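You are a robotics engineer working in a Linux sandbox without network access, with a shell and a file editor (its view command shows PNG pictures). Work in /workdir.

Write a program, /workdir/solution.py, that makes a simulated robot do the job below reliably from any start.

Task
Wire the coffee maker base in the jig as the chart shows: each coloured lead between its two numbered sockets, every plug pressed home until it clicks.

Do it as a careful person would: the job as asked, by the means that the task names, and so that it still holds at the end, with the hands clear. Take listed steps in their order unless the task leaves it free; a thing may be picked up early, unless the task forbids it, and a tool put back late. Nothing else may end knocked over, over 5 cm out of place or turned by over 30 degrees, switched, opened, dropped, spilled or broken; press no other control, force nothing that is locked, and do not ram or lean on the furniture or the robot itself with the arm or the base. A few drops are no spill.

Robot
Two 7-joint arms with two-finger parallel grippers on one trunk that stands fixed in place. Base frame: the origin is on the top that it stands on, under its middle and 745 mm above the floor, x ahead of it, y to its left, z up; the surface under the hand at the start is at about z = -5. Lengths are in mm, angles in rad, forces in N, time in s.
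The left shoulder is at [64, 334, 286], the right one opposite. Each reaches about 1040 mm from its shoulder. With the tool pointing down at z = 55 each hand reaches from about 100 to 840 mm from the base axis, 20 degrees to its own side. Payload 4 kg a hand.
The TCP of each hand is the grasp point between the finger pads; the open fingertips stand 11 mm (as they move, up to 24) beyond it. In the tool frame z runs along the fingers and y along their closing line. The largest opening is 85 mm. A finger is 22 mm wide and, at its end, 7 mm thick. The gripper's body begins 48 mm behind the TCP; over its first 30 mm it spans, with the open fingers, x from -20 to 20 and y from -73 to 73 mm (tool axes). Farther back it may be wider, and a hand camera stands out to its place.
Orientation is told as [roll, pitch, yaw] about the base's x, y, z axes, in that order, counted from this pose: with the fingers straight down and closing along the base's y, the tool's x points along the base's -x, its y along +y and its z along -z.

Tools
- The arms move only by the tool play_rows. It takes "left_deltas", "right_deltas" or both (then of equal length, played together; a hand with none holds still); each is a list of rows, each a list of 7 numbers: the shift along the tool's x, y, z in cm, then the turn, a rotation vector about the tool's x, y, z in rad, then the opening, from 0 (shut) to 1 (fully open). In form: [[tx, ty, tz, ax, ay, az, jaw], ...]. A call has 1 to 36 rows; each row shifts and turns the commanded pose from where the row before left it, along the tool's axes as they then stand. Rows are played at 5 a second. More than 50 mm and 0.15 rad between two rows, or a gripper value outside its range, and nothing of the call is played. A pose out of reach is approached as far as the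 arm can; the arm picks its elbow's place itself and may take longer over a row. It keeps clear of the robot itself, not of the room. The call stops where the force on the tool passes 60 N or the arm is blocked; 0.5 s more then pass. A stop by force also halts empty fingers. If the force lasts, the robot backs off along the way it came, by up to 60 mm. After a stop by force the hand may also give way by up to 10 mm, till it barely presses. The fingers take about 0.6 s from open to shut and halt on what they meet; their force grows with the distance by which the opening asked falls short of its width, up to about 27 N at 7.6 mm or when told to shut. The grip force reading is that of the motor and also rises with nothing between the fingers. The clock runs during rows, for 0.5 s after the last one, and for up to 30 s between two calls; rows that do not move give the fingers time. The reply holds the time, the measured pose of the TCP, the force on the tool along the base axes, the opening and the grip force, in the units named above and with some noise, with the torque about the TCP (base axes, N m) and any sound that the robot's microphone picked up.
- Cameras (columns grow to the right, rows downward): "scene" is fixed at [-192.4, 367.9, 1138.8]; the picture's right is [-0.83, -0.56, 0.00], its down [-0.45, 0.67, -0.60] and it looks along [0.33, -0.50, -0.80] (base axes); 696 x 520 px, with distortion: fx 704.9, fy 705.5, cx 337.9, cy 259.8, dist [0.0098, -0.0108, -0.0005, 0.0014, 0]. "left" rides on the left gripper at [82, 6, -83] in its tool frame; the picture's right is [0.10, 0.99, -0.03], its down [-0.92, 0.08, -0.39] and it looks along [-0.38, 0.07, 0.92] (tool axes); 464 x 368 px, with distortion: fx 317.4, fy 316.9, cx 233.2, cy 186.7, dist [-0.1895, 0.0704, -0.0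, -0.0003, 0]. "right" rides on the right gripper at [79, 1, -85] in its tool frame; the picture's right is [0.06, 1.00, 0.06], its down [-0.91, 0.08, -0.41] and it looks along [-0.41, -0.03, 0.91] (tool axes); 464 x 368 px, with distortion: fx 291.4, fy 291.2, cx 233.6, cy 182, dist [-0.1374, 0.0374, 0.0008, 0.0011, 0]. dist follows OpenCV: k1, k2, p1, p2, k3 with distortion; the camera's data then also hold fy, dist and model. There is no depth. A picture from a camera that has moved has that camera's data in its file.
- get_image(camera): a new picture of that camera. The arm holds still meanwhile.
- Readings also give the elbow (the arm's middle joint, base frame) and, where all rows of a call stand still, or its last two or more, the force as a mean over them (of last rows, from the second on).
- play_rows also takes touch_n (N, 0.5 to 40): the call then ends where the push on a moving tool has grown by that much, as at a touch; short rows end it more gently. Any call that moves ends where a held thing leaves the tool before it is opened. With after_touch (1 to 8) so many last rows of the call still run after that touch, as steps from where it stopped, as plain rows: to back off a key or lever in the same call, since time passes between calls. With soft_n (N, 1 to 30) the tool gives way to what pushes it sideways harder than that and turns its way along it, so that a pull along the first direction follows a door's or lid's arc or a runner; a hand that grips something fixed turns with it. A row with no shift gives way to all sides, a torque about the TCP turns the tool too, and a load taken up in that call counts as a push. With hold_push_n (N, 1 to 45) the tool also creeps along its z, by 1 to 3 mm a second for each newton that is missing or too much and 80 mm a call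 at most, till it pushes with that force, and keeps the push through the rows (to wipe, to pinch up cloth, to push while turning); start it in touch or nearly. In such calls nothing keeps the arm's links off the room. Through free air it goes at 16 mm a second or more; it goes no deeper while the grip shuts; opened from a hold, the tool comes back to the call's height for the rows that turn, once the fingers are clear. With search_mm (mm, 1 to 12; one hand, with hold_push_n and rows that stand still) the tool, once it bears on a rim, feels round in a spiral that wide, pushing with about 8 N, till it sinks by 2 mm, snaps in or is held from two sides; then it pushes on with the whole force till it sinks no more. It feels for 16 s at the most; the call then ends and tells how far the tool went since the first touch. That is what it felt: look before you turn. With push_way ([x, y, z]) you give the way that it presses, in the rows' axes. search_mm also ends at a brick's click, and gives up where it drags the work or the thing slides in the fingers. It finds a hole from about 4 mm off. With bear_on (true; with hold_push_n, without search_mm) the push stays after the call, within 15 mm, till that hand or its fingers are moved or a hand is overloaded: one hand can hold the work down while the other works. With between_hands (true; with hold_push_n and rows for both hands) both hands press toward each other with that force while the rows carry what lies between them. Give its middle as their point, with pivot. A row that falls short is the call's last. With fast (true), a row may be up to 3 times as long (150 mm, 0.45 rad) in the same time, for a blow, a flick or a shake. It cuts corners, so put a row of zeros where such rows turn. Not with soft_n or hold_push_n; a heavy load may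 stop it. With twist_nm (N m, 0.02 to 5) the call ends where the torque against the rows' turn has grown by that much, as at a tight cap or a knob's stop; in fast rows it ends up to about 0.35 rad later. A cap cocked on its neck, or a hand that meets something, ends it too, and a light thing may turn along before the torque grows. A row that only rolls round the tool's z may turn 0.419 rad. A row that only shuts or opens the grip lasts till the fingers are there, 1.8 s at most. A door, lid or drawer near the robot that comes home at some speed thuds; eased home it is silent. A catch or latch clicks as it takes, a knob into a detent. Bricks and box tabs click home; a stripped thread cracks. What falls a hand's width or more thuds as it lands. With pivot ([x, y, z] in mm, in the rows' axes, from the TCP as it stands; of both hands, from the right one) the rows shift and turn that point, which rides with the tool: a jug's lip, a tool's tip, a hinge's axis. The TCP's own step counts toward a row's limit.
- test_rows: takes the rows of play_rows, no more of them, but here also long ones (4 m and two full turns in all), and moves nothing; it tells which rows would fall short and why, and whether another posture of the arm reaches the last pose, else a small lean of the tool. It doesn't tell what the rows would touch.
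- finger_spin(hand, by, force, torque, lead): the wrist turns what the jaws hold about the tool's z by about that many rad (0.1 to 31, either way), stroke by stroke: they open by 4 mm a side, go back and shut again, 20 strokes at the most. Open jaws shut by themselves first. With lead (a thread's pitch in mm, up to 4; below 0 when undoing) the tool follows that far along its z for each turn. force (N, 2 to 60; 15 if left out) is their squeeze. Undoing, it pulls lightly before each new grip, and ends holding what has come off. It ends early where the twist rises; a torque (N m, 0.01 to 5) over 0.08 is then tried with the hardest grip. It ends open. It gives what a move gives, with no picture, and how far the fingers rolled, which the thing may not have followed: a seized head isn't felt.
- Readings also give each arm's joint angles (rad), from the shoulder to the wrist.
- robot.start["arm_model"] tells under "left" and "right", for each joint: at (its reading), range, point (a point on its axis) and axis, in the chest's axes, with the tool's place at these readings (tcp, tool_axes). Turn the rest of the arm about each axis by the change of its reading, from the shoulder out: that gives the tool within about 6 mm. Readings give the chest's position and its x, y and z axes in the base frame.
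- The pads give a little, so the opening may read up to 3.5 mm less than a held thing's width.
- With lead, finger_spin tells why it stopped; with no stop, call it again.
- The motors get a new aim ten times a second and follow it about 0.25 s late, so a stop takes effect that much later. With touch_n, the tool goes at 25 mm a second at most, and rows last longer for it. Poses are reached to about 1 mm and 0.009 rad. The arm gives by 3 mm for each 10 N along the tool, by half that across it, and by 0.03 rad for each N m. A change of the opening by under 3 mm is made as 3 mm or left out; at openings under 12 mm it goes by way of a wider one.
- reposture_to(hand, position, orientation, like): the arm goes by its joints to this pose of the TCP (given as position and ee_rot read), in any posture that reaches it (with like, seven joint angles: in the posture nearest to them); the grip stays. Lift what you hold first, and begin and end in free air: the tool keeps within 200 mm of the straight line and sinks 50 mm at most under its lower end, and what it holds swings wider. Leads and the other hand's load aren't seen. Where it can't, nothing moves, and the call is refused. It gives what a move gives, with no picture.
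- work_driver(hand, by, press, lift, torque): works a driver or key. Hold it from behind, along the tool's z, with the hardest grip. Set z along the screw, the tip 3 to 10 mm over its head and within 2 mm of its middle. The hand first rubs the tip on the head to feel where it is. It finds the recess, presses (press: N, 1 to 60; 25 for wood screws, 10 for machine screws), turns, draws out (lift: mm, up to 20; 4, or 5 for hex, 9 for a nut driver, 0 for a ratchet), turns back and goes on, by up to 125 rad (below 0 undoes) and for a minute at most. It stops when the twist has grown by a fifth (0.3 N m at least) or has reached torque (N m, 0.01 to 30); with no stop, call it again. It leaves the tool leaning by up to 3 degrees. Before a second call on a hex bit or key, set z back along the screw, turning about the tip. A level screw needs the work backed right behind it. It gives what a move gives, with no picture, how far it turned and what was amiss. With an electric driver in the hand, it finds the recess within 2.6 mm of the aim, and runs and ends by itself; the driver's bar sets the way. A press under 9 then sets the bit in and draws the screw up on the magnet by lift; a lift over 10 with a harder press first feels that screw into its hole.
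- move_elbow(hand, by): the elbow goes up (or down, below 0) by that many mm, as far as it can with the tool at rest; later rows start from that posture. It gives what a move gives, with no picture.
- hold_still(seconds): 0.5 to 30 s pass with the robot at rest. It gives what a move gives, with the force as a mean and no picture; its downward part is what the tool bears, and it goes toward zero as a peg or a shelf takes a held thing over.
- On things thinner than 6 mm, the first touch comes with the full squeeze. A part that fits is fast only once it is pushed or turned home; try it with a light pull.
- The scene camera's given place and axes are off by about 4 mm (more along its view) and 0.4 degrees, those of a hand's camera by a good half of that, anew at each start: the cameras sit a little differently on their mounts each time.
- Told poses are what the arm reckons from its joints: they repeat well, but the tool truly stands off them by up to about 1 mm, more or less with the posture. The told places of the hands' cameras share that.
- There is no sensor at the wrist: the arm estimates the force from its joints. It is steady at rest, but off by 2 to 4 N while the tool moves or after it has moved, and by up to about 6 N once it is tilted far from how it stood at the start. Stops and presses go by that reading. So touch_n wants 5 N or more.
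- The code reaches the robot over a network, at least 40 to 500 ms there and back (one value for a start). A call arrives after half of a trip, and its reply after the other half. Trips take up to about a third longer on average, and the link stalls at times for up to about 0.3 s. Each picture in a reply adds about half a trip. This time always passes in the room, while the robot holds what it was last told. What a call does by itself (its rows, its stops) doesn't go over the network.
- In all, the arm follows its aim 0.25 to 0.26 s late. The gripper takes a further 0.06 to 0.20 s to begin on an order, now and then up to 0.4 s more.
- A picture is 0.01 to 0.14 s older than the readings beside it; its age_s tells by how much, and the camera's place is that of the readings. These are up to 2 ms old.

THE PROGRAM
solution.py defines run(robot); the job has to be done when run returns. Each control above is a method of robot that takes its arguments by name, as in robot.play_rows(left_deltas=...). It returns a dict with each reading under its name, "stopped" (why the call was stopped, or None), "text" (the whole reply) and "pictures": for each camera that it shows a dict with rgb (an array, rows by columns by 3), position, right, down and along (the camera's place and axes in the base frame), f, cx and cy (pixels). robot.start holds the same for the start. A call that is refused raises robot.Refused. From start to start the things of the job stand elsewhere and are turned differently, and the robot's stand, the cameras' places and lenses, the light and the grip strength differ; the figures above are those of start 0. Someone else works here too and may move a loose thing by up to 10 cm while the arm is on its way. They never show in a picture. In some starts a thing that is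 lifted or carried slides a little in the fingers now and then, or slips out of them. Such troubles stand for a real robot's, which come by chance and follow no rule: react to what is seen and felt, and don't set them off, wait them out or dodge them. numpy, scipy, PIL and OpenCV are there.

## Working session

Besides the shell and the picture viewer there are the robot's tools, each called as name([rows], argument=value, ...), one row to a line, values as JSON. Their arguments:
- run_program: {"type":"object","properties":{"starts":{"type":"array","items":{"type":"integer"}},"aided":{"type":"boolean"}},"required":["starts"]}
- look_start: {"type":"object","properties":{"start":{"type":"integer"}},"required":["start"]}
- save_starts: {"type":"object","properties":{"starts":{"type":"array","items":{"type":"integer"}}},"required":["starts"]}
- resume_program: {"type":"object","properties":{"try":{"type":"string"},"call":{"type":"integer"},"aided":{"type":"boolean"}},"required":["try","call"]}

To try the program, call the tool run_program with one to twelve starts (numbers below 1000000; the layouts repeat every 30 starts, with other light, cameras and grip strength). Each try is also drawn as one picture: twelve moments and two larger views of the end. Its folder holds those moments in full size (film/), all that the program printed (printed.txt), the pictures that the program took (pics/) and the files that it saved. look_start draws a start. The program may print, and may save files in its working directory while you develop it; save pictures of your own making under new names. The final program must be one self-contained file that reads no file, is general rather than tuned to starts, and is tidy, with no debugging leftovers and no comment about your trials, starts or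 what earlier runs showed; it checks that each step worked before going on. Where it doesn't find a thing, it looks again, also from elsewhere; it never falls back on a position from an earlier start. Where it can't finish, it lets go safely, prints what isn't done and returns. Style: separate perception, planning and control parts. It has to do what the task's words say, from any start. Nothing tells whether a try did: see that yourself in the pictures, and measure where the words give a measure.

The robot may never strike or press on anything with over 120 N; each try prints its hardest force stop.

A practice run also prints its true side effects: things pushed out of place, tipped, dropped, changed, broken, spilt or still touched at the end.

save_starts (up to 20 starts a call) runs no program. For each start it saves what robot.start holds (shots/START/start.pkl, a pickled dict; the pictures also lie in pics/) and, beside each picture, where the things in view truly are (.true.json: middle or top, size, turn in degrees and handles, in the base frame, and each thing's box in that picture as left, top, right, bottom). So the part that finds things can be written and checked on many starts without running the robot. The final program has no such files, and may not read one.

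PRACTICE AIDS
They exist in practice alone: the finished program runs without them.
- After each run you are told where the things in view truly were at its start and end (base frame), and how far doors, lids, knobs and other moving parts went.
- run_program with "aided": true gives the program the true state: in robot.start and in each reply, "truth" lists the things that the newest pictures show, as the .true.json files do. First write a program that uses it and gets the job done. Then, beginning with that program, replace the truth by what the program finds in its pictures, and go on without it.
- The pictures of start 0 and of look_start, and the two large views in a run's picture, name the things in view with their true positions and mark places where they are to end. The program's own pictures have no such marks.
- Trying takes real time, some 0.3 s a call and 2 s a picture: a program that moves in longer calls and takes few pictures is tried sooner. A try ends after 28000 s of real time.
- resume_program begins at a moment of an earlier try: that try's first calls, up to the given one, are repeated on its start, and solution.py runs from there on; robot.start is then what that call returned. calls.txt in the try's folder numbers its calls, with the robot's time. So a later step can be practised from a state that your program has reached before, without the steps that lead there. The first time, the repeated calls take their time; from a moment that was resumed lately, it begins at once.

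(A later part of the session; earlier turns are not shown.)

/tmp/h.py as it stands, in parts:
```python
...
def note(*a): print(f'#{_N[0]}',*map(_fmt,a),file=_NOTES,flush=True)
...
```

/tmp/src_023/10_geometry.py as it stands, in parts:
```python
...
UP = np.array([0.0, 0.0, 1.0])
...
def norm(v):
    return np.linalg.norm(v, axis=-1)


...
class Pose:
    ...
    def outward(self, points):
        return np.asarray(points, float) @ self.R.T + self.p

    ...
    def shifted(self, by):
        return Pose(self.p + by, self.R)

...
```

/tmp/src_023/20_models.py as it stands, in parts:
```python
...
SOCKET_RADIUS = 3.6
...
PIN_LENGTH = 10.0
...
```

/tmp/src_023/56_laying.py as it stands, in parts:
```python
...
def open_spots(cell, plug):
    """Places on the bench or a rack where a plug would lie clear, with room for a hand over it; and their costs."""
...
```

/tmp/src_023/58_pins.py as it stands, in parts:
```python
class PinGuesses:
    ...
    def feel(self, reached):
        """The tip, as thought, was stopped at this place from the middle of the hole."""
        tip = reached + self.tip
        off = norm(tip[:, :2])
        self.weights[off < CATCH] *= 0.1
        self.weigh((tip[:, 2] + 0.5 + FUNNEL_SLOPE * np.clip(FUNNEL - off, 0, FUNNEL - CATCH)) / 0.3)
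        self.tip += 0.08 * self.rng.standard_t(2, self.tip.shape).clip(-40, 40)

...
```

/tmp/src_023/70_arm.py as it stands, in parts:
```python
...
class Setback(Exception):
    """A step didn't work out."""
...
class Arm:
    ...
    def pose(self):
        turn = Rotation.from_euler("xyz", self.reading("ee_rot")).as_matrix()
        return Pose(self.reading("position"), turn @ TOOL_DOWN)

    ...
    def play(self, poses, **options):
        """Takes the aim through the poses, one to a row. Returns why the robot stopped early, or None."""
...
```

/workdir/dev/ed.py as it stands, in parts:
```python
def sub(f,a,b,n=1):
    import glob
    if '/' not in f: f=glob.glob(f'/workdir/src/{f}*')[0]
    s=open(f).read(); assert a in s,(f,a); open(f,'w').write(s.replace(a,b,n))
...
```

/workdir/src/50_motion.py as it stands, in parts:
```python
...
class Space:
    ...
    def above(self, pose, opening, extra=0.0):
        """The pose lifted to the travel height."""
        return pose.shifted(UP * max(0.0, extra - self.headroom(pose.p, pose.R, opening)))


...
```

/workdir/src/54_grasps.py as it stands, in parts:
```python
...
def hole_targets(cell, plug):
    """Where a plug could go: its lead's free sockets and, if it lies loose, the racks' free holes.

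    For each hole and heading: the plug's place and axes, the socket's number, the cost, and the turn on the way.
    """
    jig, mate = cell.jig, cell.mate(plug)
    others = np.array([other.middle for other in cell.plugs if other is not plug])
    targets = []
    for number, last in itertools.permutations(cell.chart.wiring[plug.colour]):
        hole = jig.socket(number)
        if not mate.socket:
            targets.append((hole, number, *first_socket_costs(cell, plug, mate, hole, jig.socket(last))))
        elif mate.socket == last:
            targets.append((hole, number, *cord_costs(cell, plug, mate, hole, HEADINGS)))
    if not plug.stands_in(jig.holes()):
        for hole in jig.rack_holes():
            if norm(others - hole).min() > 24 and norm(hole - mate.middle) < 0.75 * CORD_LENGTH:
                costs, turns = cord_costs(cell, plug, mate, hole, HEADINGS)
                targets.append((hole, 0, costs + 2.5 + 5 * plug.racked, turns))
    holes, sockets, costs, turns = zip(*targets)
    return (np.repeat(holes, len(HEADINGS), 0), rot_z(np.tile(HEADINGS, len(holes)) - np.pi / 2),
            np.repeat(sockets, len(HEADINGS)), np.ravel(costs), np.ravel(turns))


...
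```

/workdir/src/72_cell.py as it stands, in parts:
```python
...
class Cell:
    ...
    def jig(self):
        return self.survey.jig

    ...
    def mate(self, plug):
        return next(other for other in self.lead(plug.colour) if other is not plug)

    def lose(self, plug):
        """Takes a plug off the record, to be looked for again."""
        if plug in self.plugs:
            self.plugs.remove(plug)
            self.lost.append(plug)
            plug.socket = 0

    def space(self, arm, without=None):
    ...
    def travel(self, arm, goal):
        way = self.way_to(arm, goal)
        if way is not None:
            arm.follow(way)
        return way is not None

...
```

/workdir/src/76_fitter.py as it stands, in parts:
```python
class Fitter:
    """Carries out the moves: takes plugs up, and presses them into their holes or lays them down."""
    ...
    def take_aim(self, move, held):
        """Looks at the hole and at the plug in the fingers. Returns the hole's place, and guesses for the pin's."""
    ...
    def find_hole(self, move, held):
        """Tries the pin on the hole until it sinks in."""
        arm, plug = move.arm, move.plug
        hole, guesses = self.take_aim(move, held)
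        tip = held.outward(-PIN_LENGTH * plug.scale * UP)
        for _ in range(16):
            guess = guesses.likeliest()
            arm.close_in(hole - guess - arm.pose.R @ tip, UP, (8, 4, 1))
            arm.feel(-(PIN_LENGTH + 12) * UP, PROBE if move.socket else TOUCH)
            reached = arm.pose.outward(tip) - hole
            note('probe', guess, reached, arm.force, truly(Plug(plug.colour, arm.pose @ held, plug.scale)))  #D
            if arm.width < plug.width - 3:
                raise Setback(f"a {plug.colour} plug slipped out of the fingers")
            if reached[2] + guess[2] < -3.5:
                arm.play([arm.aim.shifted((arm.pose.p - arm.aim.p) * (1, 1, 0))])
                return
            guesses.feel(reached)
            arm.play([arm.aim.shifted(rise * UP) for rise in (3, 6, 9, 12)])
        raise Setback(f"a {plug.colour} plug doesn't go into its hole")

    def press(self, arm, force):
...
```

```bash
cd /workdir && cat src/55_handover.py src/20_models.py; cat dev/build.sh dev/hooks.py dev/n.sh dev/m.sh
```

```text
PINCH = 13.0  # the opening with which the fingers come onto a sleeve or a cord
HANDING = 4.0  # the cost of needing both hands
STANDOFF = 80.0  # how far one hand keeps straight behind its grasp when it comes to the other one, or leaves it


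@functools.lru_cache
def sleeve_grasps(scale):
    """All ways to pinch a plug's sleeve: the tool's places and axes in the plug's frame, and their costs."""
    root, end = SLEEVE_END * (1, BODY_HALF[1] / SLEEVE_END[1], 1) * scale, SLEEVE_END * scale
    face = np.array([(x, BODY_HALF[1], z) for x in range(-7, 8) for z in range(21)]) * scale
    tip, grasps = fingertip_reach(2 * SLEEVE_RADIUS), []
    for roll, pitch, flip, depth in itertools.product(HEADINGS, np.radians(range(-10, 81, 10)), (-1, 1), (1, 2.5, 4)):
        R = rot((0, roll, 0)) @ rot((-pitch, 0, 0)) @ rot_z(-flip * np.pi / 2) @ TOOL_DOWN
        tool = Pose((root + 2 * end) / 3 + R[:, 2] * (depth - tip), R)
        beside = tool.inward(face)
        edge = np.max(flip * beside[beside[:, 2] < tip + 1, 0], initial=-FINGER_HALF_WIDTH) + 1.2
        held = flip * tool.inward(end)[0] - edge
        if held > 2.5:
            grasps.append((tool.outward((flip * (edge + FINGER_HALF_WIDTH), 0, 0)), R, 1.5 / depth + 20 / held ** 2))
    return tuple(map(np.array, zip(*grasps)))


def crowding(first, second, opening):
    """The cost of the nearness of two hands at one plug: the first on its sleeve, the second round its body."""
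    balls = [tool.outward(HAND_BALLS[:, :3]) for tool in (first, second)]
    hands = np.min(norm(balls[0][:, None] - balls[1]) - HAND_BALLS[:, 3:] - HAND_BALLS[:, 3])
    points = second.outward(finger_points(2 * BODY_HALF[0], opening))
    fingers = min(box.distance(points).min() for box in finger_boxes(first, PINCH))
    return 3 * np.exp(-hands / 12) + 8 * np.exp(-fingers / 2) if hands > 5 and fingers > 2.5 else np.inf


def pinch_costs(plug, cords, p, R):
    """The cost of the cords in the way of many pinches on a sleeve. A finger on its own cord would drag it away."""
    own = norm(cords - plug.at(SLEEVE_END)) < 25
    between = np.abs((cords - p[:, None]) @ R)[..., 1] < PINCH / 2 - 1
    return snag_costs(cords, p, R, PINCH, own & between)


def offers(cell, plug):
    """Poses in which to hold out a fallen plug, half stood up: places and axes, costs, and the turns on the way.

    Low ones are better while its mate stands in a rack, since a raised cord levers the mate out.
    """
    mate, side = cell.mate(plug), np.sign(plug.pose.R[2, 0])
    spots = plane_grid(cell.jig.pose, 135, 225, 45).reshape(-1, 3)
    apart = norm(spots - mate.middle)
    spot_costs = norm(spots - plug.middle) / 100 + (apart / 170) ** 4 + (50 / apart) ** 4
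    leans = [rot((pitch, 0, 0)) @ rot((0, -side * roll, 0))
             for pitch in (-0.35, 0, 0.35, 0.7) for roll in (0.55, 0.8, 1.05)]
    turns = np.radians(np.arange(-240, 241, 20))
    axes = (rot_z(plug.heading + turns - np.pi / 2)[:, None] @ np.array(leans)).reshape(-1, 3, 3)
    found = []
    for i in np.argsort(spot_costs)[:16]:
        cord = cord_shapes(spots[i], plug.heading + turns, mate.middle, mate.heading,
                           mate.winding - plug.winding - turns)
        for height, lever in ((55, 0), (90, 0 if mate.socket else 2)):
            costs = spot_costs[i] + 0.3 * cord.strain + 0.15 * turns ** 2 + lever
            found.append((spots[i] + height * UP - axes @ BODY_MIDDLE, axes, *np.repeat([costs, turns], len(leans), 1)))
    return tuple(map(np.concatenate, zip(*found)))


def hovering_cost(space, p, R, opening):
    """The cost of holding the tool in free air at many poses, and of stepping back; infinite where it can't be done."""
    cost, slack = np.full(len(p), np.inf), space.reach.slack(p, R)
    chosen = np.flatnonzero((slack > 10) & (R[:, 2, 2] < -0.4))
    gap = np.minimum(space.travel_clearance(p[chosen], R[chosen], opening),
                     space.clearance(p[chosen] - STANDOFF * R[chosen, :, 2], R[chosen]))
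    cost[chosen] = np.where(gap > 8, 3 * np.exp(-np.abs(gap) / 12), np.inf) + 3 * np.exp(-slack[chosen] / 25)
    return cost + 6 * np.maximum(0, 0.25 - space.reach.fold(p, R[..., 2]))


def takeovers(cell, plug, arm, held_out, targets):
    """For some grasps from the back of a plug: the grasp, and for each offer the cost, best target and turn."""
    hold_p, hold_R, weakness = plug_grasps(plug.scale)
    p, R, _, turns = held_out
    space = cell.space(arm, plug)
    fronts = placed(finger_points(plug.width, plug.width), hold_p, hold_R)[..., 1].max(-1)
    grasps = np.unique(np.concatenate([
        best_of_each_kind(np.where((hold_R[:, 1, 0] < -0.75) & (fronts < front), weakness, np.inf), hold_R, 1)
        for front in (5.5, 2.5, 0)]))
    for grasp, end_p, end_R, put in zip(grasps, *put_costs(space, plug, targets, grasps)):
        tool_p, tool_R = p + R @ hold_p[grasp], R @ hold_R[grasp]
        cost = hovering_cost(space, tool_p, tool_R, 2 * plug.width) + weakness[grasp]
        to_turn = targets[-1] - turns[:, None]
        wrong_way = np.abs(space.reach.turn(tool_p[:, None], tool_R[:, None], end_p, end_R) - to_turn) > np.pi
        put = put + 0.05 * to_turn ** 2 + 8 * wrong_way
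        best = np.arange(len(p)), put.argmin(1)
        yield (Pose(hold_p[grasp], hold_R[grasp]), cost + put[best], best[1],
               np.where(wrong_way[best], None, to_turn[best]))


def handover_moves(cell, plug, cords):
    """The ways to lift a fallen plug by its sleeve, for the other hand to take it by its body to a hole."""
    targets = holes, goal_R, sockets, _, _ = hole_targets(cell, plug)
    held_out = offer_p, offer_R, offer_costs, turns = offers(cell, plug)
    hold_p, hold_R, weakness = sleeve_grasps(plug.scale)
    p, R = plug.pose.outward(hold_p), plug.pose.R @ hold_R
    weakness = weakness + pinch_costs(plug, cords, p, R)
    moves = []
    for giver, taker in itertools.permutations(cell.arms):
        space = cell.space(giver, plug)
        pick_cost = weakness + pose_cost(space, p, R, 2 * SLEEVE_RADIUS, PINCH)
        pinches = best_of_each_kind(pick_cost, R, 1)[:10]
        takes = list(takeovers(cell, plug, taker, held_out, targets)) if len(pinches) else []
        for i in pinches:
            pinch, tool_p, tool_R = Pose(hold_p[i], hold_R[i]), offer_p + offer_R @ hold_p[i], offer_R @ hold_R[i]
            give_cost = pick_cost[i] + offer_costs + hovering_cost(space, tool_p, tool_R, PINCH)
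            give_cost[np.abs(space.reach.turn(p[i], R[i], tool_p, tool_R) - turns) > np.pi] = np.inf
            for hold, take_cost, best_target, onward_turns in takes:
                costs = give_cost + take_cost + crowding(pinch, hold, 2 * plug.width)
                wrists = (giver.reach.wrist(tool_p, tool_R[..., 2])
                          - taker.reach.wrist(offer_p + offer_R @ hold.p, offer_R @ hold.R[:, 2]))
                uncrossed = unit(wrists) @ unit(giver.reach.shoulder - taker.reach.shoulder)
                costs += np.where(uncrossed > 0.2, 1 - uncrossed, np.inf)
                best = costs.argmin()
                if np.isfinite(costs[best]):
                    target = best_target[best]
                    onward = Move(0.0, taker, plug, hold, 2 * plug.width, Pose(holes[target], goal_R[target]),
                                  onward_turns[best], int(sockets[target]))
                    moves.append(Move(costs[best] / 2 + HANDING, giver, plug, pinch, PINCH,
                                      Pose(offer_p[best], offer_R[best]), turns[best], onward=onward))
    return moves


# =============================================================================
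# Models: the shapes of the parts at their nominal size, and of the robot
# =============================================================================

# The jig's frame lies on the bench under its middle, with x from its front to its back.
SOCKET_TOP = 46.0
SOCKET_RADIUS = 3.6
CATCH, FUNNEL, FUNNEL_SLOPE = 0.8, 2.9, 0.65  # how far off a pin still goes into a hole, or into its bevelled mouth
SOCKETS = {1: (-45, 80), 2: (0, 80), 3: (-52, 15), 4: (-52, -25),
           5: (-30, -82), 6: (35, -82), 7: (45, 80), 8: (10, -5)}
JIG_PARTS = [  # paint, low corner, high corner
    ("steel", (-100, -130, -20), (100, 130, 10)),
    ("black", (-80, -110, 0), (80, 110, 14)),
    *[("black", (s * 76, -110, 0), (s * 80, 110, 40)) for s in (-1, 1)],
    *[("black", (-80, s * 106, 0), (80, s * 110, 40)) for s in (-1, 1)],
    ("steel", (-26, -50, 0), (50, 26, 27)),
    ("white", (-64, 68, 0), (64, 104, 46)),
    ("white", (-56, -100, 0), (-18, -69, 46)),
    ("white", (23, -100, 0), (61, -69, 46)),
    ("red", (-75, -50, 14), (-40, 40, 46)),
    ("brass", (-1, -30, 16), (22, 6, 46)),
    *[("blue", (s * 74, t * 48, 10), (s * 98, t * 72, 48)) for s in (-1, 1) for t in (-1, 1)],
]
PAINTS = {"bench": (105, 125, 135), "steel": (130, 132, 135), "black": (35, 35, 35), "white": (206, 203, 191),
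          "red": (140, 45, 50), "brass": (150, 125, 70), "blue": (55, 100, 170)}
RACK_OFFSET = 175.0
RACK_HALF = np.array([95.0, 15.0, 16.0])
RACK_HOLES = (-72.0, -27.0, 27.0, 72.0)
LEAD_AREA = np.array([300.0, 400.0, 100.0])  # how far from the jig's middle the leads are looked for

# A plug's frame lies where the pin leaves the body, with z away from the pin and y along the sleeve.
BODY_HALF = np.array([7.0, 7.0, 10.0])
BODY_MIDDLE = np.array([0.0, 0.0, 10.0])
BODY_CORE, BODY_ROUNDING = np.array([4.1, 4.1, 7.65]), 2.9  # its outline is that of this box, grown by this much
PIN_LENGTH = 10.0
SLEEVE_END = np.array([0.0, 15.0, 8.0])
SLEEVE_RADIUS = 3.1
CORD_RADIUS, CORD_LENGTH = 1.6, 280.0
LEAD_COLOURS = {"brown": (110, 58, 35), "red": (185, 32, 32), "blue": (35, 80, 185), "green": (40, 145, 55)}
LEAD_KEYS = {  # the mix of channels that brings the colour out, its least value, the hues, its least share
    "brown": ((1, -1, 0), 12, (2, 33), 0.14), "red": ((1, -1, 0), 28, (-25, 8.5), 0.35),
    "blue": ((-0.3, -0.7, 1), 30, (205, 240), 0.28), "green": ((-0.5, 1, -0.5), 20, (105, 150), 0.26)}
LOOK_ALIKES = {"brown": ("red", "brass"), "red": ("red",), "blue": ("blue",), "green": ()}

# The chart's frame lies in its face, at the middle of its lower edge, with x up the slope and y to the left.
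CHART_WIDTH, CHART_LENGTH, CHART_SLOPE = 420.0, 300.0, np.radians(62.0)
PLAN_ORIGIN, PLAN_SCALE, PLAN_DOT = np.array([137.0, 63.0]), 1.235, 14.5
CHART_BANNERS = [(x, -145.0) for x in (227.0, 172.5, 118.0, 63.5)]

FINGER_HALF_WIDTH = 11.0
HAND_BALLS = np.array(  # x, y, z, radius in the tool frame: knuckles, palm, wrist, cameras
    [(0, s * y, z, r) for s in (-1, 1) for y, z, r in ((26, -30, 17), (37, -45, 20), (50, -66, 21), (18, -66, 24))]
    + [(0, 0, z, 42) for z in (-105, -135, -165, -200, -235)] + [(0, 0, -275, 48), (0, 0, -310, 55)]
    + [(80, 0, -97, 28), (55, 0, -114, 16), (-46, 0, -92, 22), (-46, 0, -112, 22)]
    + [(56, y, -160, 24) for y in (-28, 0, 28)], float)
COLUMN_RADIUS = 52.0
MAST = [Rod((0, 0, 0), (0, 0, 90), 62), Rod((0, 0, 125), (60, 0, 125), 40), Rod((20, 0, 130), (-60, 0, 700), 28)]


def fingertip_reach(opening):
    """How far the fingertips stand beyond the TCP."""
    return np.sqrt(57.15 ** 2 - (opening / 2 - 5.0) ** 2) - 33.0


def finger_boxes(tool, opening):
    tip, pad = fingertip_reach(opening), opening / 2
    parts = [(11, 0, 7, -6, 0), (11, 0, 13.5, -38, -5), (14, 0, 17, -44, -36), (18, 0, 30, -60, -42),
             (20, -3, 45, -80, -55)]
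    return [Box(tool, (-x, side * (pad + y0), tip + z0), (x, side * (pad + y1), tip + z1))
            for side in (-1, 1) for x, y0, y1, z0, z1 in parts]


def finger_points(shut, wide):
    """Points on the space that the fingers sweep between two openings, in the tool frame."""
    tip, inner, outer = fingertip_reach(shut), shut / 2, wide / 2
    points = [(x, y, 0) for x in np.linspace(-11, 11, 7) for y in (inner, (inner + outer + 7) / 2, outer + 7)]
    points += [(x, y, -back) for x in (-11, 11) for y in (inner, outer + 7) for back in (3, 6, 10, 15, 21, 28, 36)]
    points += [(x, outer + 13.5, -back) for x in (-9, -3, 3, 9) for back in (5, 10, 16, 24, 34)]
    points = np.array(points) + (0, 0, tip)
    return np.r_[points, points * (1, -1, 1)]


class Jig:
    """The coffee maker base in its jig, with the two lead racks beside it."""

    def __init__(self, state):
        self.state = np.array(state, float)
        self.pose, self.scale = Pose(state[:3], rot_z(state[3])), float(state[4])
        self.bench = float(state[2])

    def socket(self, number):
        return self.pose.outward(self.scale * np.array([*SOCKETS[number], SOCKET_TOP]))

    def rack_holes(self):
        return self.pose.outward([(x * self.scale, side * RACK_OFFSET, RACK_HALF[2] * self.scale)
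                                  for side in (-1, 1) for x in RACK_HOLES])

    def holes(self):
        return np.r_[self.rack_holes(), [self.socket(number) for number in SOCKETS]]

    def parts(self):
        """Pairs of paint and box."""
        parts = [(paint, Box(self.pose, np.multiply(low, self.scale), np.multiply(high, self.scale)))
                 for paint, low, high in JIG_PARTS]
        half = RACK_HALF * self.scale
        return parts + [("white", Box(self.pose @ Pose((0, side * RACK_OFFSET, 0)), -half, half)) for side in (-1, 1)]

    def hides(self, eye, points, grown=0.0):
        return np.any([box.hides(eye, points, grown) for _, box in self.parts], 0)

    def distance(self, points):
        """Distance from the jig, the racks and the bench."""
        return np.min([box.distance(points) for _, box in self.parts] + [points[..., 2] - self.bench], 0)


@dataclass
class Chart:
    pose: Pose
    scale: float
    wiring: dict  # colour: its two socket numbers, in the order of the chart's list

    def box(self):
        half, length = CHART_WIDTH * self.scale / 2 + 10, CHART_LENGTH * self.scale + 10
        return Box(self.pose, (-80, -half, -120), (length, half, 6))


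@dataclass(eq=False)
class Plug:
    colour: str
    pose: Pose
    scale: float
    socket: int = 0  # the socket that it is home in
    winding: float = 0.0  # grows as it turns; its mate's, less this, is how far the untwisted cord turns on its way
    racked: int = 0  # how often it has been stood up in a rack
    laid: tuple = ()  # the places where it has been laid down

    def at(self, points):
        return self.pose.outward(np.multiply(points, self.scale))

    @property
    def middle(self):
        return self.at(BODY_MIDDLE)

    @property
    def width(self):
        return 2 * BODY_HALF[0] * self.scale

    @property
    def heading(self):
        """Where its sleeve points, once it is stood up by the shortest way."""
        return heading(swing(self.pose.R[:, 2], UP) @ self.pose.R[:, 1])

    @property
    def tilt(self):
        return np.arccos(np.clip(self.pose.R[2, 2], -1, 1))

    def move_to(self, pose):
        before, self.pose = self.heading, pose
        self.winding += wrap(self.heading - before)

    def stands_in(self, holes):
        return self.tilt < 0.2 and norm(holes - self.pose.p).min() < 5

    def body(self):
        return Box(self.pose, (BODY_MIDDLE - BODY_HALF) * self.scale, (BODY_MIDDLE + BODY_HALF) * self.scale)

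    def sleeve(self):
        return Rod(self.at(SLEEVE_END * (1, 0.5, 1)), self.at(SLEEVE_END * (1, 1.3, 1)), SLEEVE_RADIUS * self.scale)


#!/bin/bash
# build.sh [extra files]: dev build; with no extra files: final build without the #D lines
cd /workdir
if [ $# -eq 0 ]; then cat src/*.py | grep -v '#D$' > solution.py; else cat src/*.py "$@" > solution.py; fi
python3 dev/lint.py
# ---- dev hooks
import pickle as _pk, time as _tm, sys as _sys
np.set_printoptions(precision=1,suppress=True,linewidth=200)
_N=[0]; _T0=_tm.time(); TAG=['']; _LOG=open('calls.log','w')
_call=Link.call
def _c(self,control,**a):
    r=_call(self,control,**a); _N[0]+=1
    h=next((k.split('_')[0] for k in a if k.endswith('_deltas')),a.get('hand'))
    ex=[l for l in r['text'].split('\n') if not l.startswith(('left_','right_','clock','chest','left joints','right joints','taken','every row'))]
    o={k:v for k,v in a.items() if not k.endswith('_deltas')}
    s=f"#{_N[0]} {_tm.time()-_T0:.0f}s t={self.readings.get('clock')} {control} {h} {len(a.get(f'{h}_deltas',[]))} {o or ''}"
    if h and h+'_position' in r: s+=f" p{r[h+'_position']} F{r[h+'_ft_force']} w{r[h+'_width']} q{np.round(r[h+'_joint angles'],2).tolist()}"
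    print(s,ex or '',file=_LOG,flush=True)
    return r
Link.call=_c
_look=Arm.look
def _l(self):
    v=_look(self); R=self.link.readings
    _pk.dump(dict(pic=R['pictures'][self.side],side=self.side,p=v.tool.p,R=v.tool.R,w=v.opening,tag=TAG[0],truth=R.get('truth'),twist=self.mount.twist.copy(),jig=CELL[0].jig.state if CELL and CELL[0].survey else None),open(f'v{_N[0]:04d}.pkl','wb'))
    return v
Arm.look=_l
CELL=[]
_ci=Cell.__init__
def _ci2(self,robot): CELL.append(self); _ci(self,robot)
Cell.__init__=_ci2
_NOTES=open('notes.log','w')
def _fmt(x):
    if isinstance(x,(float,np.floating)): return f'{x:.2f}'
    if isinstance(x,np.ndarray): return '['+' '.join(f'{v:.2f}' if np.abs(x).max()<1.2 else f'{v:.1f}' for v in x.ravel())+']'
    if isinstance(x,tuple): return '('+' '.join(map(_fmt,x))+')'
    return str(x)
def note(*a): print(f'#{_N[0]}',*map(_fmt,a),file=_NOTES,flush=True)
def truly(plug):
    T=[t for t in CELL[0].link.readings.get('truth') or [] if t['name']==plug.colour+' plug']
    if not T: return ''
    c=plug.at((0,4,5)); t=min(T,key=lambda t:norm(c-t['centre'])); R=plug.pose.R
    return f"err{_fmt(c-t['centre'])} yaw{np.degrees(wrap(heading(R[:,0])+np.pi-np.radians(t['yaw']))):.0f} tilt{np.degrees(plug.tilt):.0f}/{t['tilt']}"
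def show(m,jig):
    a=m.plug.pose@m.hold; b=m.goal@m.hold
    return f"{m.cost:.1f} {m.arm.side[0]} x{jig.pose.inward(m.plug.middle)[0]:.0f}>{m.socket} h{np.degrees(heading(m.goal.R[:,1])):.0f} {'y' if abs(m.hold.R[1,1])>.5 else 'x'} t{np.degrees(np.arccos(min(1,-a.R[2,2]))):.0f}/{np.degrees(np.arccos(min(1,-b.R[2,2]))):.0f} turn{m.turn and round(np.degrees(m.turn))}"+(f" s{m.dangle:.0f} to{_fmt(jig.pose.inward(m.goal.p)[:2])}" if m.dangle else f" at{_fmt(jig.pose.inward(m.goal.p))} then {show(m.onward,jig)}" if m.onward else '' if m.spot is None else f' spot{_fmt(jig.pose.inward(m.spot)[:2])}')
_run=run
def run(robot):
    try: _run(robot)
    except Exception as e:
        import traceback; traceback.print_exc(file=_NOTES); _NOTES.flush(); print('EXC',repr(e)[:80])
#!/bin/bash
# n.sh run start from to
grep -v "search\|no way\|close\|press\|cal \|out of reach" /workdir/runs/$1_start$2/notes.log | awk -v a=$3 -v b=$4 '{n=substr($1,2)+0; if(n>=a&&n<=b)print}' | cut -c1-${5:-125}
#!/bin/bash
# m.sh run starts...: the moves and setbacks
r=$1; shift
for s in "$@"; do echo "== $s"; grep "MOVE\|SETBACK\|spread\|NOT HOME\|Error\|${EXTRA:-zzzz}" /workdir/runs/${r}_start$s/notes.log | awk -v m=${MIN:-0} '$2!="MOVE" || $4>m' | sed 's/MOVE //; s/SETBACK /  ! /; s/at\[[^]]*\] then 0.0//' | cut -c1-${W:-105}; done
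```

```bash
cd /workdir && cat > dev/t50.py <<'E'
import re,glob,numpy as np
rows=[]
for f in sorted(glob.glob('runs/02[1-9]_start*/notes.log')+glob.glob('runs/03*_start*/notes.log')):
    L=open(f).read().split('\n')
    for i,l in enumerate(L):
        if ' probe ' in l:
            v=[np.array(x.split(),float) for x in re.findall(r'\[([^\]]*)\]',l)[:3]]
            t=v[0]+v[1]
            if t[2]<-3.5:
                nxt=[x for x in L[i+1:i+7] if ' in ' in x+' ' or 'SETBACK' in x]
                rows.append((np.hypot(*t[:2]),t[2],v[2],f[5:18],l.split()[0],nxt[0][:50] if nxt else ''))
rows.sort(key=lambda r:-r[0])
print(len(rows),np.percentile([r[0] for r in rows],[50,90,99]))
for r in rows[:10]: print(f'{r[0]:.1f} {r[1]:.1f}',*r[2:])
print([ (f'{r[0]:.1f} {r[1]:.1f}',*r[2:]) for r in rows if 'SETBACK' in r[-1]])
E
python3 dev/t50.py; sed -n 60,175p src/50_motion.py; grep -c "doesn't go into" runs/02*/notes.log | grep -v ':0'
```

```text
390 [0.4        0.85440037 1.61815837]
7.4 -7.1 [-4.7 -4.4 21.2] 025_start160/ #388 #402 SETBACK a red plug didn't click
2.2 -9.3 [-0.3  0.3 27.1] 025_start174/ #317 #319 in 
1.9 -6.4 [ 0.1 -1.5  1.4] 022_start137/ #197 #200 in err[0.53 0.55 -0.10] yaw0 tilt0/4
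1.7 -7.0 [ 1.1  3.4 25.9] 023_start120/ #273 #284 in err[0.08 0.12 -0.05] yaw0 tilt0/1
1.6 -10.4 [ 1.4 -2.7  1.1] 025_start155/ #255 #257 in 
1.6 -9.1 [-4.9  8.3 19.8] 024_start121/ #129 #131 in err[-0.37 0.34 0.11] yaw0 tilt0/0
1.6 -11.7 [-2.1  6.3 12.2] 021_start108/ #161 #165 in err[-0.25 0.37 -0.18] yaw0 tilt0/0
1.6 -6.8 [-2.4  5.7 19.6] 025_start174/ #289 #291 in 
1.5 -9.5 [ 1.6 -1.2 -0.1] 023_start128/ #251 #253 in err[-1.08 1.00 0.37] yaw0 tilt0/4
1.4 -6.0 [-0.1 -2.4  0.2] 024_start145/ #328 #331 in err[-0.44 1.00 -0.60] yaw0 tilt0/3
[('7.4 -7.1', array([-4.7, -4.4, 21.2]), '025_start160/', '#388', "#402 SETBACK a red plug didn't click"), ('1.3 -10.8', array([-1.1,  0.7, -1.1]), '025_start160/', '#437', "#450 SETBACK a red plug didn't click"), ('0.9 -6.0', array([-4.,  8., 21.]), '023_start144/', '#296', "#311 SETBACK a blue plug didn't click")]
        return np.sum(inward * pointing, -1)

    def lean(self, p, pointing):
        """The nearest way to point that keeps the wrist within reach."""
        for _ in range(12):
            out = self.wrist(p, pointing) - self.shoulder
            pointing = unit(p - self.shoulder - unit(out) * np.clip(norm(out), self.near + 8, self.far)[..., None])
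        return pointing


class Space:
    """The solid things that one arm has to keep clear of."""

    def __init__(self, reach, bench, work, room):
        self.reach, self.bench, self.work, self.room = reach, bench, work, room

    def distance(self, points):
        """Distance from the nearest solid; true up to 60 mm."""
        flat = points.reshape(-1, 3)
        best = flat[:, 2] - self.bench
        for solids, chosen in ((self.work, np.flatnonzero(best < 140)), (self.room, np.arange(len(flat)))):
            if len(chosen):
                part = flat[chosen]
                middle = part.mean(0)
                extent = norm(part - middle).max() + 60
                for solid in solids:
                    if solid.distance(middle) < extent:
                        best[chosen] = np.minimum(best[chosen], solid.distance(part))
        return best.reshape(points.shape[:-1])

    def clearance(self, p, R):
        """Free space round the hand, behind the fingers, and round the forearm."""
        wrist = self.reach.wrist(p, R[..., 2])[..., None, :]
        forearm = wrist + (self.reach.elbow(wrist) - wrist) * np.array([[0.25], [0.5], [0.75], [1.0]])
        centres = np.concatenate([placed(HAND_BALLS[:, :3], p, R), forearm], -2)
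        return (self.distance(centres) - np.r_[HAND_BALLS[:, 3], [50.0] * 4]).min(-1)

    def headroom(self, p, R, opening):
        """How far the whole hand is over the travel height."""
        fingers = placed(finger_points(opening, opening), p, R)[..., 2].min(-1)
        hand = (placed(HAND_BALLS[:, :3], p, R)[..., 2] - HAND_BALLS[:, 3]).min(-1)
        return np.minimum(fingers, hand) - self.bench - TRAVEL_HEIGHT

    def travel_clearance(self, p, R, opening):
        tips = np.array([(0, side * (opening / 2 + 4), fingertip_reach(opening) - 8) for side in (-1, 1)])
        return np.minimum(self.clearance(p, R), self.distance(placed(tips, p, R)).min(-1) - 15)

    def above(self, pose, opening, extra=0.0):
        """The pose lifted to the travel height."""
        return pose.shifted(UP * max(0.0, extra - self.headroom(pose.p, pose.R, opening)))


def routes(space, start, spin, goal, opening, extra=0.0, turn=None):
    """Ways through free air from start to goal, the best first: pairs of poses and the last joint's final spin.

    With turn, only ways that turn the tool about the vertical by that much are given.
    """
    reach = space.reach
    first = spin + wrap(reach.spin(start.p, start.R) - spin)
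    last = reach.spin(goal.p, goal.R)
    needed = min(8.0, *(space.travel_clearance(end.p, end.R, opening) - 2 for end in (start, goal)))
    tilt = rot_vector(swing(start.R[:, 2], goal.R[:, 2]))
    for final in (last, last - np.copysign(2 * np.pi, last)):
        if abs(final) > reach.max_spin + 0.6:
            continue
        for back, up in ((0, 0), (30, 20), (-30, 20), (70, 40), (-70, 40), (120, 80), (-120, 80), (40, 200)):
            length = norm(goal.p - start.p) + 2 * np.hypot(back, up)
            t = np.linspace(0, 1, int(max(length / 25, (abs(final - first) + norm(tilt)) / 0.2)) + 2)[:, None]
            p = start.p + t * (goal.p - start.p) + np.sin(np.pi * t) * (-back, 0, up)
            pointing = reach.lean(p, rot(t * tilt) @ start.R[:, 2])
            R = reach.neutral(p, pointing) @ rot_z(first + t[:, 0] * (final - first))
            R[0], R[-1] = start.R, goal.R
            p[1:-1, 2] += np.maximum(0, extra - space.headroom(p, R, opening))[1:-1]
            if turn is not None and abs(rot_vector(R[1:] @ np.swapaxes(R[:-1], 1, 2))[:, 2].sum() - turn) > np.pi:
                break
            if space.travel_clearance(p, R, opening).min() >= needed:
                yield [Pose(*pair) for pair in zip(p[1:], R[1:])], final
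                break


def viewpoints(space, jig, start, spin, view, target, ranges, earlier, opening, turned=False):
    """Tool poses from which the hand's camera sees a target, the best first.

    They are near the start and look from other sides than the earlier views did; with turned,
    they also differ from these in the tool's axes, which shows how the camera is mounted.
    """
    camera = view.tool.inverse() @ view.pose
    leans = [np.eye(3)] + [rot(tilt * level(way)) for tilt in (0.3, 0.55) for way in np.arange(8) * np.pi / 4]
    axes = (np.array(leans)[:, None] @ rot_z(np.arange(12) * np.pi / 6) @ TOOL_DOWN).reshape(-1, 3, 3)
    axes = np.r_[axes, [start.R]]
    sights = [(0, -0.1, 1)] if turned else [(0, 0, 1), (0, -0.28, 1), (-0.35, -0.1, 1), (0.35, -0.1, 1)]
    spots = camera.outward(np.concatenate([unit(sights) * distance for distance in ranges]))
    R = np.repeat(axes, len(spots), 0)
    p = target - (spots @ np.swapaxes(axes, 1, 2)).reshape(-1, 3)
    keep = (space.reach.slack(p, R) > 12) & (space.headroom(p, R, opening) > 0)
    p, R = p[keep], R[keep]
    eye = p + R @ camera.p
    sight = unit(eye - target)
    around = target + 8 * level(np.arange(8) * np.pi / 4) + 4 * UP
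    cost = (norm(p - start.p) / 250 + np.abs(space.reach.spin(p, R) - spin) * 0.35
            + norm(R[..., 2] - start.R[:, 2]) * 0.5 + (1 + R[:, 2, 2]) * 3 + norm(eye - target) / 70
            + 12 * np.maximum(0, 0.75 - sight[:, 2]) + 10 * jig.hides(eye[:, None], around[None]).mean(-1)
            + np.maximum(0, 40 - space.reach.slack(p, R)) / 40)
    for other in earlier:
        cost += 4 * np.maximum(0, 1 - norm(sight - unit(other.pose.p - target)) / 0.8) ** 1.5
        if turned:
            cost += 5 * np.maximum(0, 1 - norm(R[..., 0] - other.tool.R[:, 0]) / 1.5)
    if not earlier:
        cost += 8 * (1 - sight[:, 2])
    cost[space.travel_clearance(p, R, opening) < 18] = np.inf
    while len(cost) and np.isfinite(cost.min()):
        best = cost.argmin()
        yield Pose(p[best], R[best])
        cost[(norm(p - p[best]) < 60) & (norm((R - R[best]).reshape(-1, 9)) < 0.6)] = np.inf
```

```bash
cd /workdir && grep -v "search\|no way\|close" runs/025_start160/notes.log | awk '{n=substr($1,2)+0; if(n>=255&&n<=470)print}' | cut -c1-140; echo; grep -v "search\|no way\|close" runs/023_start144/notes.log | awk '{n=substr($1,2)+0; if(n>=270&&n<=350)print}' | cut -c1-140
```

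```text
#263 aim -1.20 False 
#267 probe [0.20 -0.40 -0.58] [-0.4 0.3 -13.0] [-0.7 -1.6 23.4] 
#269 press 40.00 -0.10 [-1.4 -1.3 1.7] 7
#269 in 
#280 SETBACK a red plug is no longer where it was
#298 measure right 4 0.30 0.19 3.99 
#299 MOVE red 9.5 r x61>0 h-53 x t10/57 turn-20 at[97.4 -136.5 83.5] then 0.0 l x61>0 h-30 x t89/0 turn23
#302 entry [0.04 0.17 -0.00] 
#304 entry [0.28 0.03 -0.00] 
#308 grip 5.60 13.20 [0.9 1.2 0.0] [29.0] 
#316 offered (0.16 0.82 [-0.33 -0.96 0.03] ) 
#318 offered (0.14 0.81 [0.71 0.44 0.07] ) 
#323 grip 13.20 13.20 [0.1 2.0 -1.0] [30.3] 
#331 aim -0.05 [-0.64 0.31 0.00] 
#335 probe [0.00 0.00 -0.13] [0.7 -0.3 -7.4] [-1.2 0.3 1.3] 
#336 in 
#353 measure left 5 0.45 0.06 3.98 
#354 MOVE red 5.4 l x-75>4 h-120 x t12/20 turn-102
#357 entry [inf inf inf] 
#357 SETBACK moved
#370 measure left 4 0.39 0.08 3.99 
#371 MOVE red 5.1 l x-74>4 h-120 x t13/20 turn-102
#374 entry [-0.14 0.15 0.00] 
#376 entry [inf inf inf] 
#380 grip 13.20 13.20 [-0.30 -0.60 -0.10] [30.9] 
#384 aim None [-0.26 -0.18 0.00] 
#388 probe [0.00 0.00 -0.64] [-3.1 -6.7 -6.5] [-4.7 -4.4 21.2] 
#390 press 40.00 4.90 [0.8 0.6 3.4] 7
#392 press 50.00 0.40 [0.0 1.0 3.1] 7
#399 press 50.00 13.00 [0.0 0.1 2.6] 7
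#402 SETBACK a red plug didn't click
#417 measure left 5 0.35 0.27 2.93 
#420 MOVE red 6.2 r x-53>4 h-135 y t49/0 turn-19
#423 entry [-0.97 1.06 0.00] 
#425 entry [-1.6 1.7 0.0] 
#429 grip 13.20 13.20 [0.40 1.10 1.00] [30.8] 
#433 aim None [0.14 -0.21 0.00] 
#437 probe [0.00 0.00 -0.64] [0.7 -1.1 -10.2] [-1.10 0.70 -1.10] 
#439 press 40.00 0.70 [-0.3 1.4 -0.7] 7
#441 press 50.00 1.90 [-1.5 1.2 2.9] 7
#447 press 50.00 0.00 [-0.6 1.6 1.4] 7
#450 SETBACK a red plug didn't click
#452 unwound right [-1.2 0.2 -0.1 1.4 0.0 1.5 -0.0]
#454 unwound left [0.0 0.2 -0.1 1.4 0.0 1.5 -0.0]
#466 SETBACK a red plug is no longer where it was

#276 offered (0.16 1.00 [1.4 -0.9 0.1] err[-0.04 -0.64 -0.56] yaw-2 tilt32/35) err[0.1 -1.6 0.5] yaw-0 tilt37/35
#278 offered (0.12 1.00 [0.25 0.06 0.02] err[-0.30 -0.43 -0.73] yaw-5 tilt31/35) err[-0.04 -0.64 -0.56] yaw-2 tilt32/35
#283 grip 14.00 13.21 [-1.5 -2.4 -0.5] [68.4] err[-0.30 -0.43 -0.73] yaw-4 tilt31/35
#292 aim 0.05 [0.22 0.14 0.00] err[0.54 0.17 -0.05] yaw-2 tilt0/5
#296 probe [0.00 0.00 -0.17] [-0.2 -0.9 -5.8] [-4.0 8.0 21.0] err[0.39 -0.11 -0.23] yaw-2 tilt0/5
#298 press 40.00 0.00 [-0.70 -0.50 1.00] 5
#301 press 50.00 0.30 [-1.2 2.1 4.4] 5
#308 press 50.00 0.30 [-0.6 0.5 3.1] 5
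#311 SETBACK a blue plug didn't click
#320 measure left 3 0.14 0.10 3.00 err[-0.05 -0.05 0.84] yaw0 tilt4/4
#323 MOVE blue 2.3 r x34>6 h45 x t4/0 turn-16
#326 entry (0.15 1.00 [1.7 0.1 -1.2] 0.01) err[-0.05 -0.05 0.84] yaw0 tilt4/4
#330 grip 13.20 13.21 [-3.1 1.5 1.4] [68.5] err[-0.05 -0.05 0.84] yaw0 tilt4/5
#334 aim 1.15 [-0.21 -0.21 0.00] err[0.4 0.7 1.3] yaw-0 tilt0/0
#338 probe [-0.20 -0.20 -0.86] [0.6 0.5 -6.0] [-2.3 -0.2 1.0] err[0.61 0.23 0.53] yaw-0 tilt0/0
#340 press 40.00 3.20 [0.50 0.20 0.70] 6
#341 press 40.00 0.00 [-0.4 0.1 1.3] 6
#341 in err[0.21 -0.04 0.11] yaw0 tilt0/0
#349 measure right 2 0.10 1.00 2.00 err[0.32 -0.20 0.80] yaw-0 tilt0/0
#350 MOVE green 4.8 r x25>8 h-60 x t10/10 turn35
```

```bash
cd /workdir && rm -rf /tmp/src_025 && cp -r src /tmp/src_025 && cat dev/ed.py && python3 - <<'E'
exec(open('dev/ed.py').read())
sub('54','costs + 2.5 + 5 * plug.racked','1.5 * costs + 3.5 + 5 * plug.racked')
sub('76','''            if reached[2] + guess[2] < -3.5:
                arm.play([arm.aim.shifted((arm.pose.p - arm.aim.p) * (1, 1, 0))])
                return
            guesses.feel(reached)
            arm.play([arm.aim.shifted(rise * UP) for rise in (3, 6, 9, 12)])
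        raise Setback(f"a {plug.colour} plug doesn't go into its hole")
''','''            sunk = reached[2] + guess[2] < -3.5
            if sunk and norm((reached + guess)[:2]) < SOCKET_RADIUS:
                arm.play([arm.aim.shifted((arm.pose.p - arm.aim.p) * (1, 1, 0))])
                return
            guesses.feel(reached)
            arm.play([arm.aim.shifted(rise * UP) for rise in (3, 6, 9, 12)])
            if sunk:
                break
        self.bring_aside(arm, plug, tip)
        raise Setback(f"a {plug.colour} plug doesn't go into its hole")

    def bring_aside(self, arm, plug, tip):
        """Brings the tip of a held plug's pin to over an open place, where it can be set down and taken up afresh."""
        cell = self.cell
        spots, costs = open_spots(cell, plug)
        costs += (norm(spots - cell.mate(plug).middle) / 170) ** 4 + norm(spots - arm.aim.p) / 100
        cell.lose(plug)
        for spot in spots[np.argsort(costs)[:8]]:
            if cell.travel(arm, cell.space(arm).above(arm.aim.shifted(spot - arm.aim.outward(tip)), plug.width)):
                return
''')
E
sed -n 1,12p src/50_motion.py; cat src/36_held.py | sed -n 1,77p
```

```text
def sub(f,a,b,n=1):
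    import glob
    if '/' not in f: f=glob.glob(f'/workdir/src/{f}*')[0]
    s=open(f).read(); assert a in s,(f,a); open(f,'w').write(s.replace(a,b,n))
def cut(f,a,b,new):
    """replace from a up to (not including) b; b None = to the end"""
    import glob
    if '/' not in f: f=glob.glob(f'/workdir/src/{f}*')[0]
    s=open(f).read(); i=s.index(a); j=s.index(b,i+1) if b else len(s); open(f,'w').write(s[:i]+new+s[j:])
# =============================================================================
# Planning
# =============================================================================

TRAVEL_HEIGHT = 95.0  # of the fingertips over the bench: above plugs and cords


class Reach:
    """What one arm can do, judged from the place of its wrist with the elbow up. Takes many poses at once."""

    def __init__(self, model, chest):
        points = chest.outward(model["point"])
EDGE_BLUR = 0.5  # how much larger than it is a plug shows from so near


def held_offset(view, jig, plug):
    """By how much a plug between the fingers shows beyond where it is thought to be; None if its edge isn't seen.

    The camera only tells this across its line of sight, so that direction is returned too.
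    """
    closing = view.tool.R[:, 1]
    corners = plug.at(BODY_MIDDLE + CORNERS * BODY_CORE)
    corners -= np.outer((corners - plug.middle) @ closing, closing)
    edge = plug.middle
    for _ in range(2):
        across = unit(np.cross(closing, edge - view.pose.p))
        edge = corners[np.argmax(corners @ across)] + across * BODY_ROUNDING * plug.scale
    steps = np.arange(-5, 10, 0.1)
    columns = np.array([-4.4, -4.0, -3.6, 3.6, 4.0, 4.4]) * plug.scale
    pixels = view.project(edge + steps[:, None] * across + columns[:, None, None] * closing)
    covered = sample(lead_cover(view, plug.colour), pixels) > 0.5
    ends = [steps[line.argmin()] for line in covered if line[0] and not line.all()]
    if len(ends) < 4 or np.ptp(np.percentile(ends, (25, 75))) > 0.8:
        return None
    offset = float(np.median(ends))
    if sample(look_alikes(view, jig, plug.colour), view.project(edge + offset * across)) > 0:
        return None
    return offset - EDGE_BLUR, across


def trace_cord(views, jig, plug, length):
    """Points along a plug's cord from its sleeve on, as far as the pictures show it."""
    step, kept = 4.0, 120
    kicks = np.array(list(itertools.product((-0.3, -0.12, 0, 0.12, 0.3), repeat=2)))
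    ridges = [cv2.GaussianBlur(lead_cover(view, plug.colour), (0, 0), 1.1 / view.mm_per_pixel(plug.middle))
              for view in views]
    clear = [view.unhidden * (1 - look_alikes(view, jig, plug.colour)) for view in views]
    ways = unit(np.c_[4 * kicks, np.ones(len(kicks))]) @ swing(UP, plug.pose.R[:, 1]).T
    paths, costs = np.tile(plug.at(SLEEVE_END), (len(ways), 1, 1)), 2 * np.sum(kicks ** 2, -1, keepdims=True)
    for _ in range(int(length / step)):
        turned = unit(np.c_[kicks, np.ones(len(kicks))] @ np.swapaxes(swing(UP, ways), 1, 2))
        points = paths[:, -1:] + step * turned
        misses = [np.where((sample(mask, view.project(points)) < 0.99) | jig.hides(view.pose.p, points + UP), 0.4,
                           1 - np.minimum(1, sample(ridge, view.project(points)) / 0.85))
                  for view, ridge, mask in zip(views, ridges, clear)]
        cost = (np.mean(misses, 0) + 1.5 * np.sum(kicks ** 2, -1)
                + 0.3 * np.maximum(0, CORD_RADIUS - 0.3 - jig.distance(points)))
        order = np.argsort(costs.sum(1, keepdims=True) + cost, None)[:8 * kept]
        cells = np.c_[points.reshape(-1, 3)[order] / 0.5, turned.reshape(-1, 3)[order] / 0.2].round()
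        path, kick = np.unravel_index(order[np.sort(np.unique(cells, axis=0, return_index=True)[1])[:kept]], cost.shape)
        paths = np.concatenate([paths[path], points[path, kick, None]], 1)
        ways, costs = turned[path, kick], np.c_[costs[path], cost[path, kick]]
    lost = np.flatnonzero(np.convolve(costs[0], np.ones(3) / 3, "valid") > 0.55)
    return paths[0, :max(lost[0], 1)] if len(lost) else paths[0]


def cord_points(views, jig, plugs):
    """The places at which three pictures agree that there is a cord, and no other one denies it."""
    solids = [plug.body() for plug in plugs]
    heights = jig.pose.p + np.arange(1.5, 90, 1.5)[:, None] * UP
    found = [np.zeros((0, 3))]
    for colour in LEAD_COLOURS:
        clear = [view.unhidden * (1 - look_alikes(view, jig, colour)) * (1 - view.silhouette(solids, 1.0))
                 for view in views]
        covers = [lead_cover(view, colour) * mask for view, mask in zip(views, clear)]
        for source, cover in zip(views[:-2], covers):
            pixels = np.argwhere(cover > 0.7)[::2, ::-1]
            if len(pixels):
                pixels = pixels[np.all(np.abs(jig.pose.inward(source.on_plane(pixels, jig.pose.p))) < LEAD_AREA, -1)]
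            if len(pixels):
                points = np.concatenate([source.on_plane(pixels, height) for height in heights])
                hits = np.array([sample(cover, view.project(points)) > 0.5 for view, cover in zip(views, covers)])
                points, hits = points[hits.sum(0) >= 3], hits[:, hits.sum(0) >= 3]
                denied = [(sample(mask, view.project(points)) > 0.99) & ~jig.hides(view.pose.p, points + UP) & ~hit
                          for view, mask, hit in zip(views, clear, hits)]
                found.append(points[~np.any(denied, 0) & (jig.distance(points) > 0)])
    return np.unique(np.round(np.concatenate(found) / 1.5), axis=0) * 1.5
```

```bash
cd /workdir && cat > dev/e_aside.py <<'E'
_fh=Fitter.find_hole; _K=[0]; _PLAIN=[None]
def _fh2(self,move,held):
    if _PLAIN[0] is None: _PLAIN[0]=all(p.tilt<0.5 for p in self.cell.plugs)
    _K[0]+=1
    if _PLAIN[0] and _K[0]==1+int(abs(self.cell.jig.state[0]*7))%8:
        note('SETBACK forced')
        self.take_aim(move,held)
        self.bring_aside(move.arm,move.plug,held.outward(-PIN_LENGTH*UP))
        raise Setback('forced')
    return _fh(self,move,held)
Fitter.find_hole=_fh2
E
cat dev/hooks.py dev/e_aside.py > /tmp/h.py; dev/build.sh /tmp/h.py
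```

```text
(no output)
```

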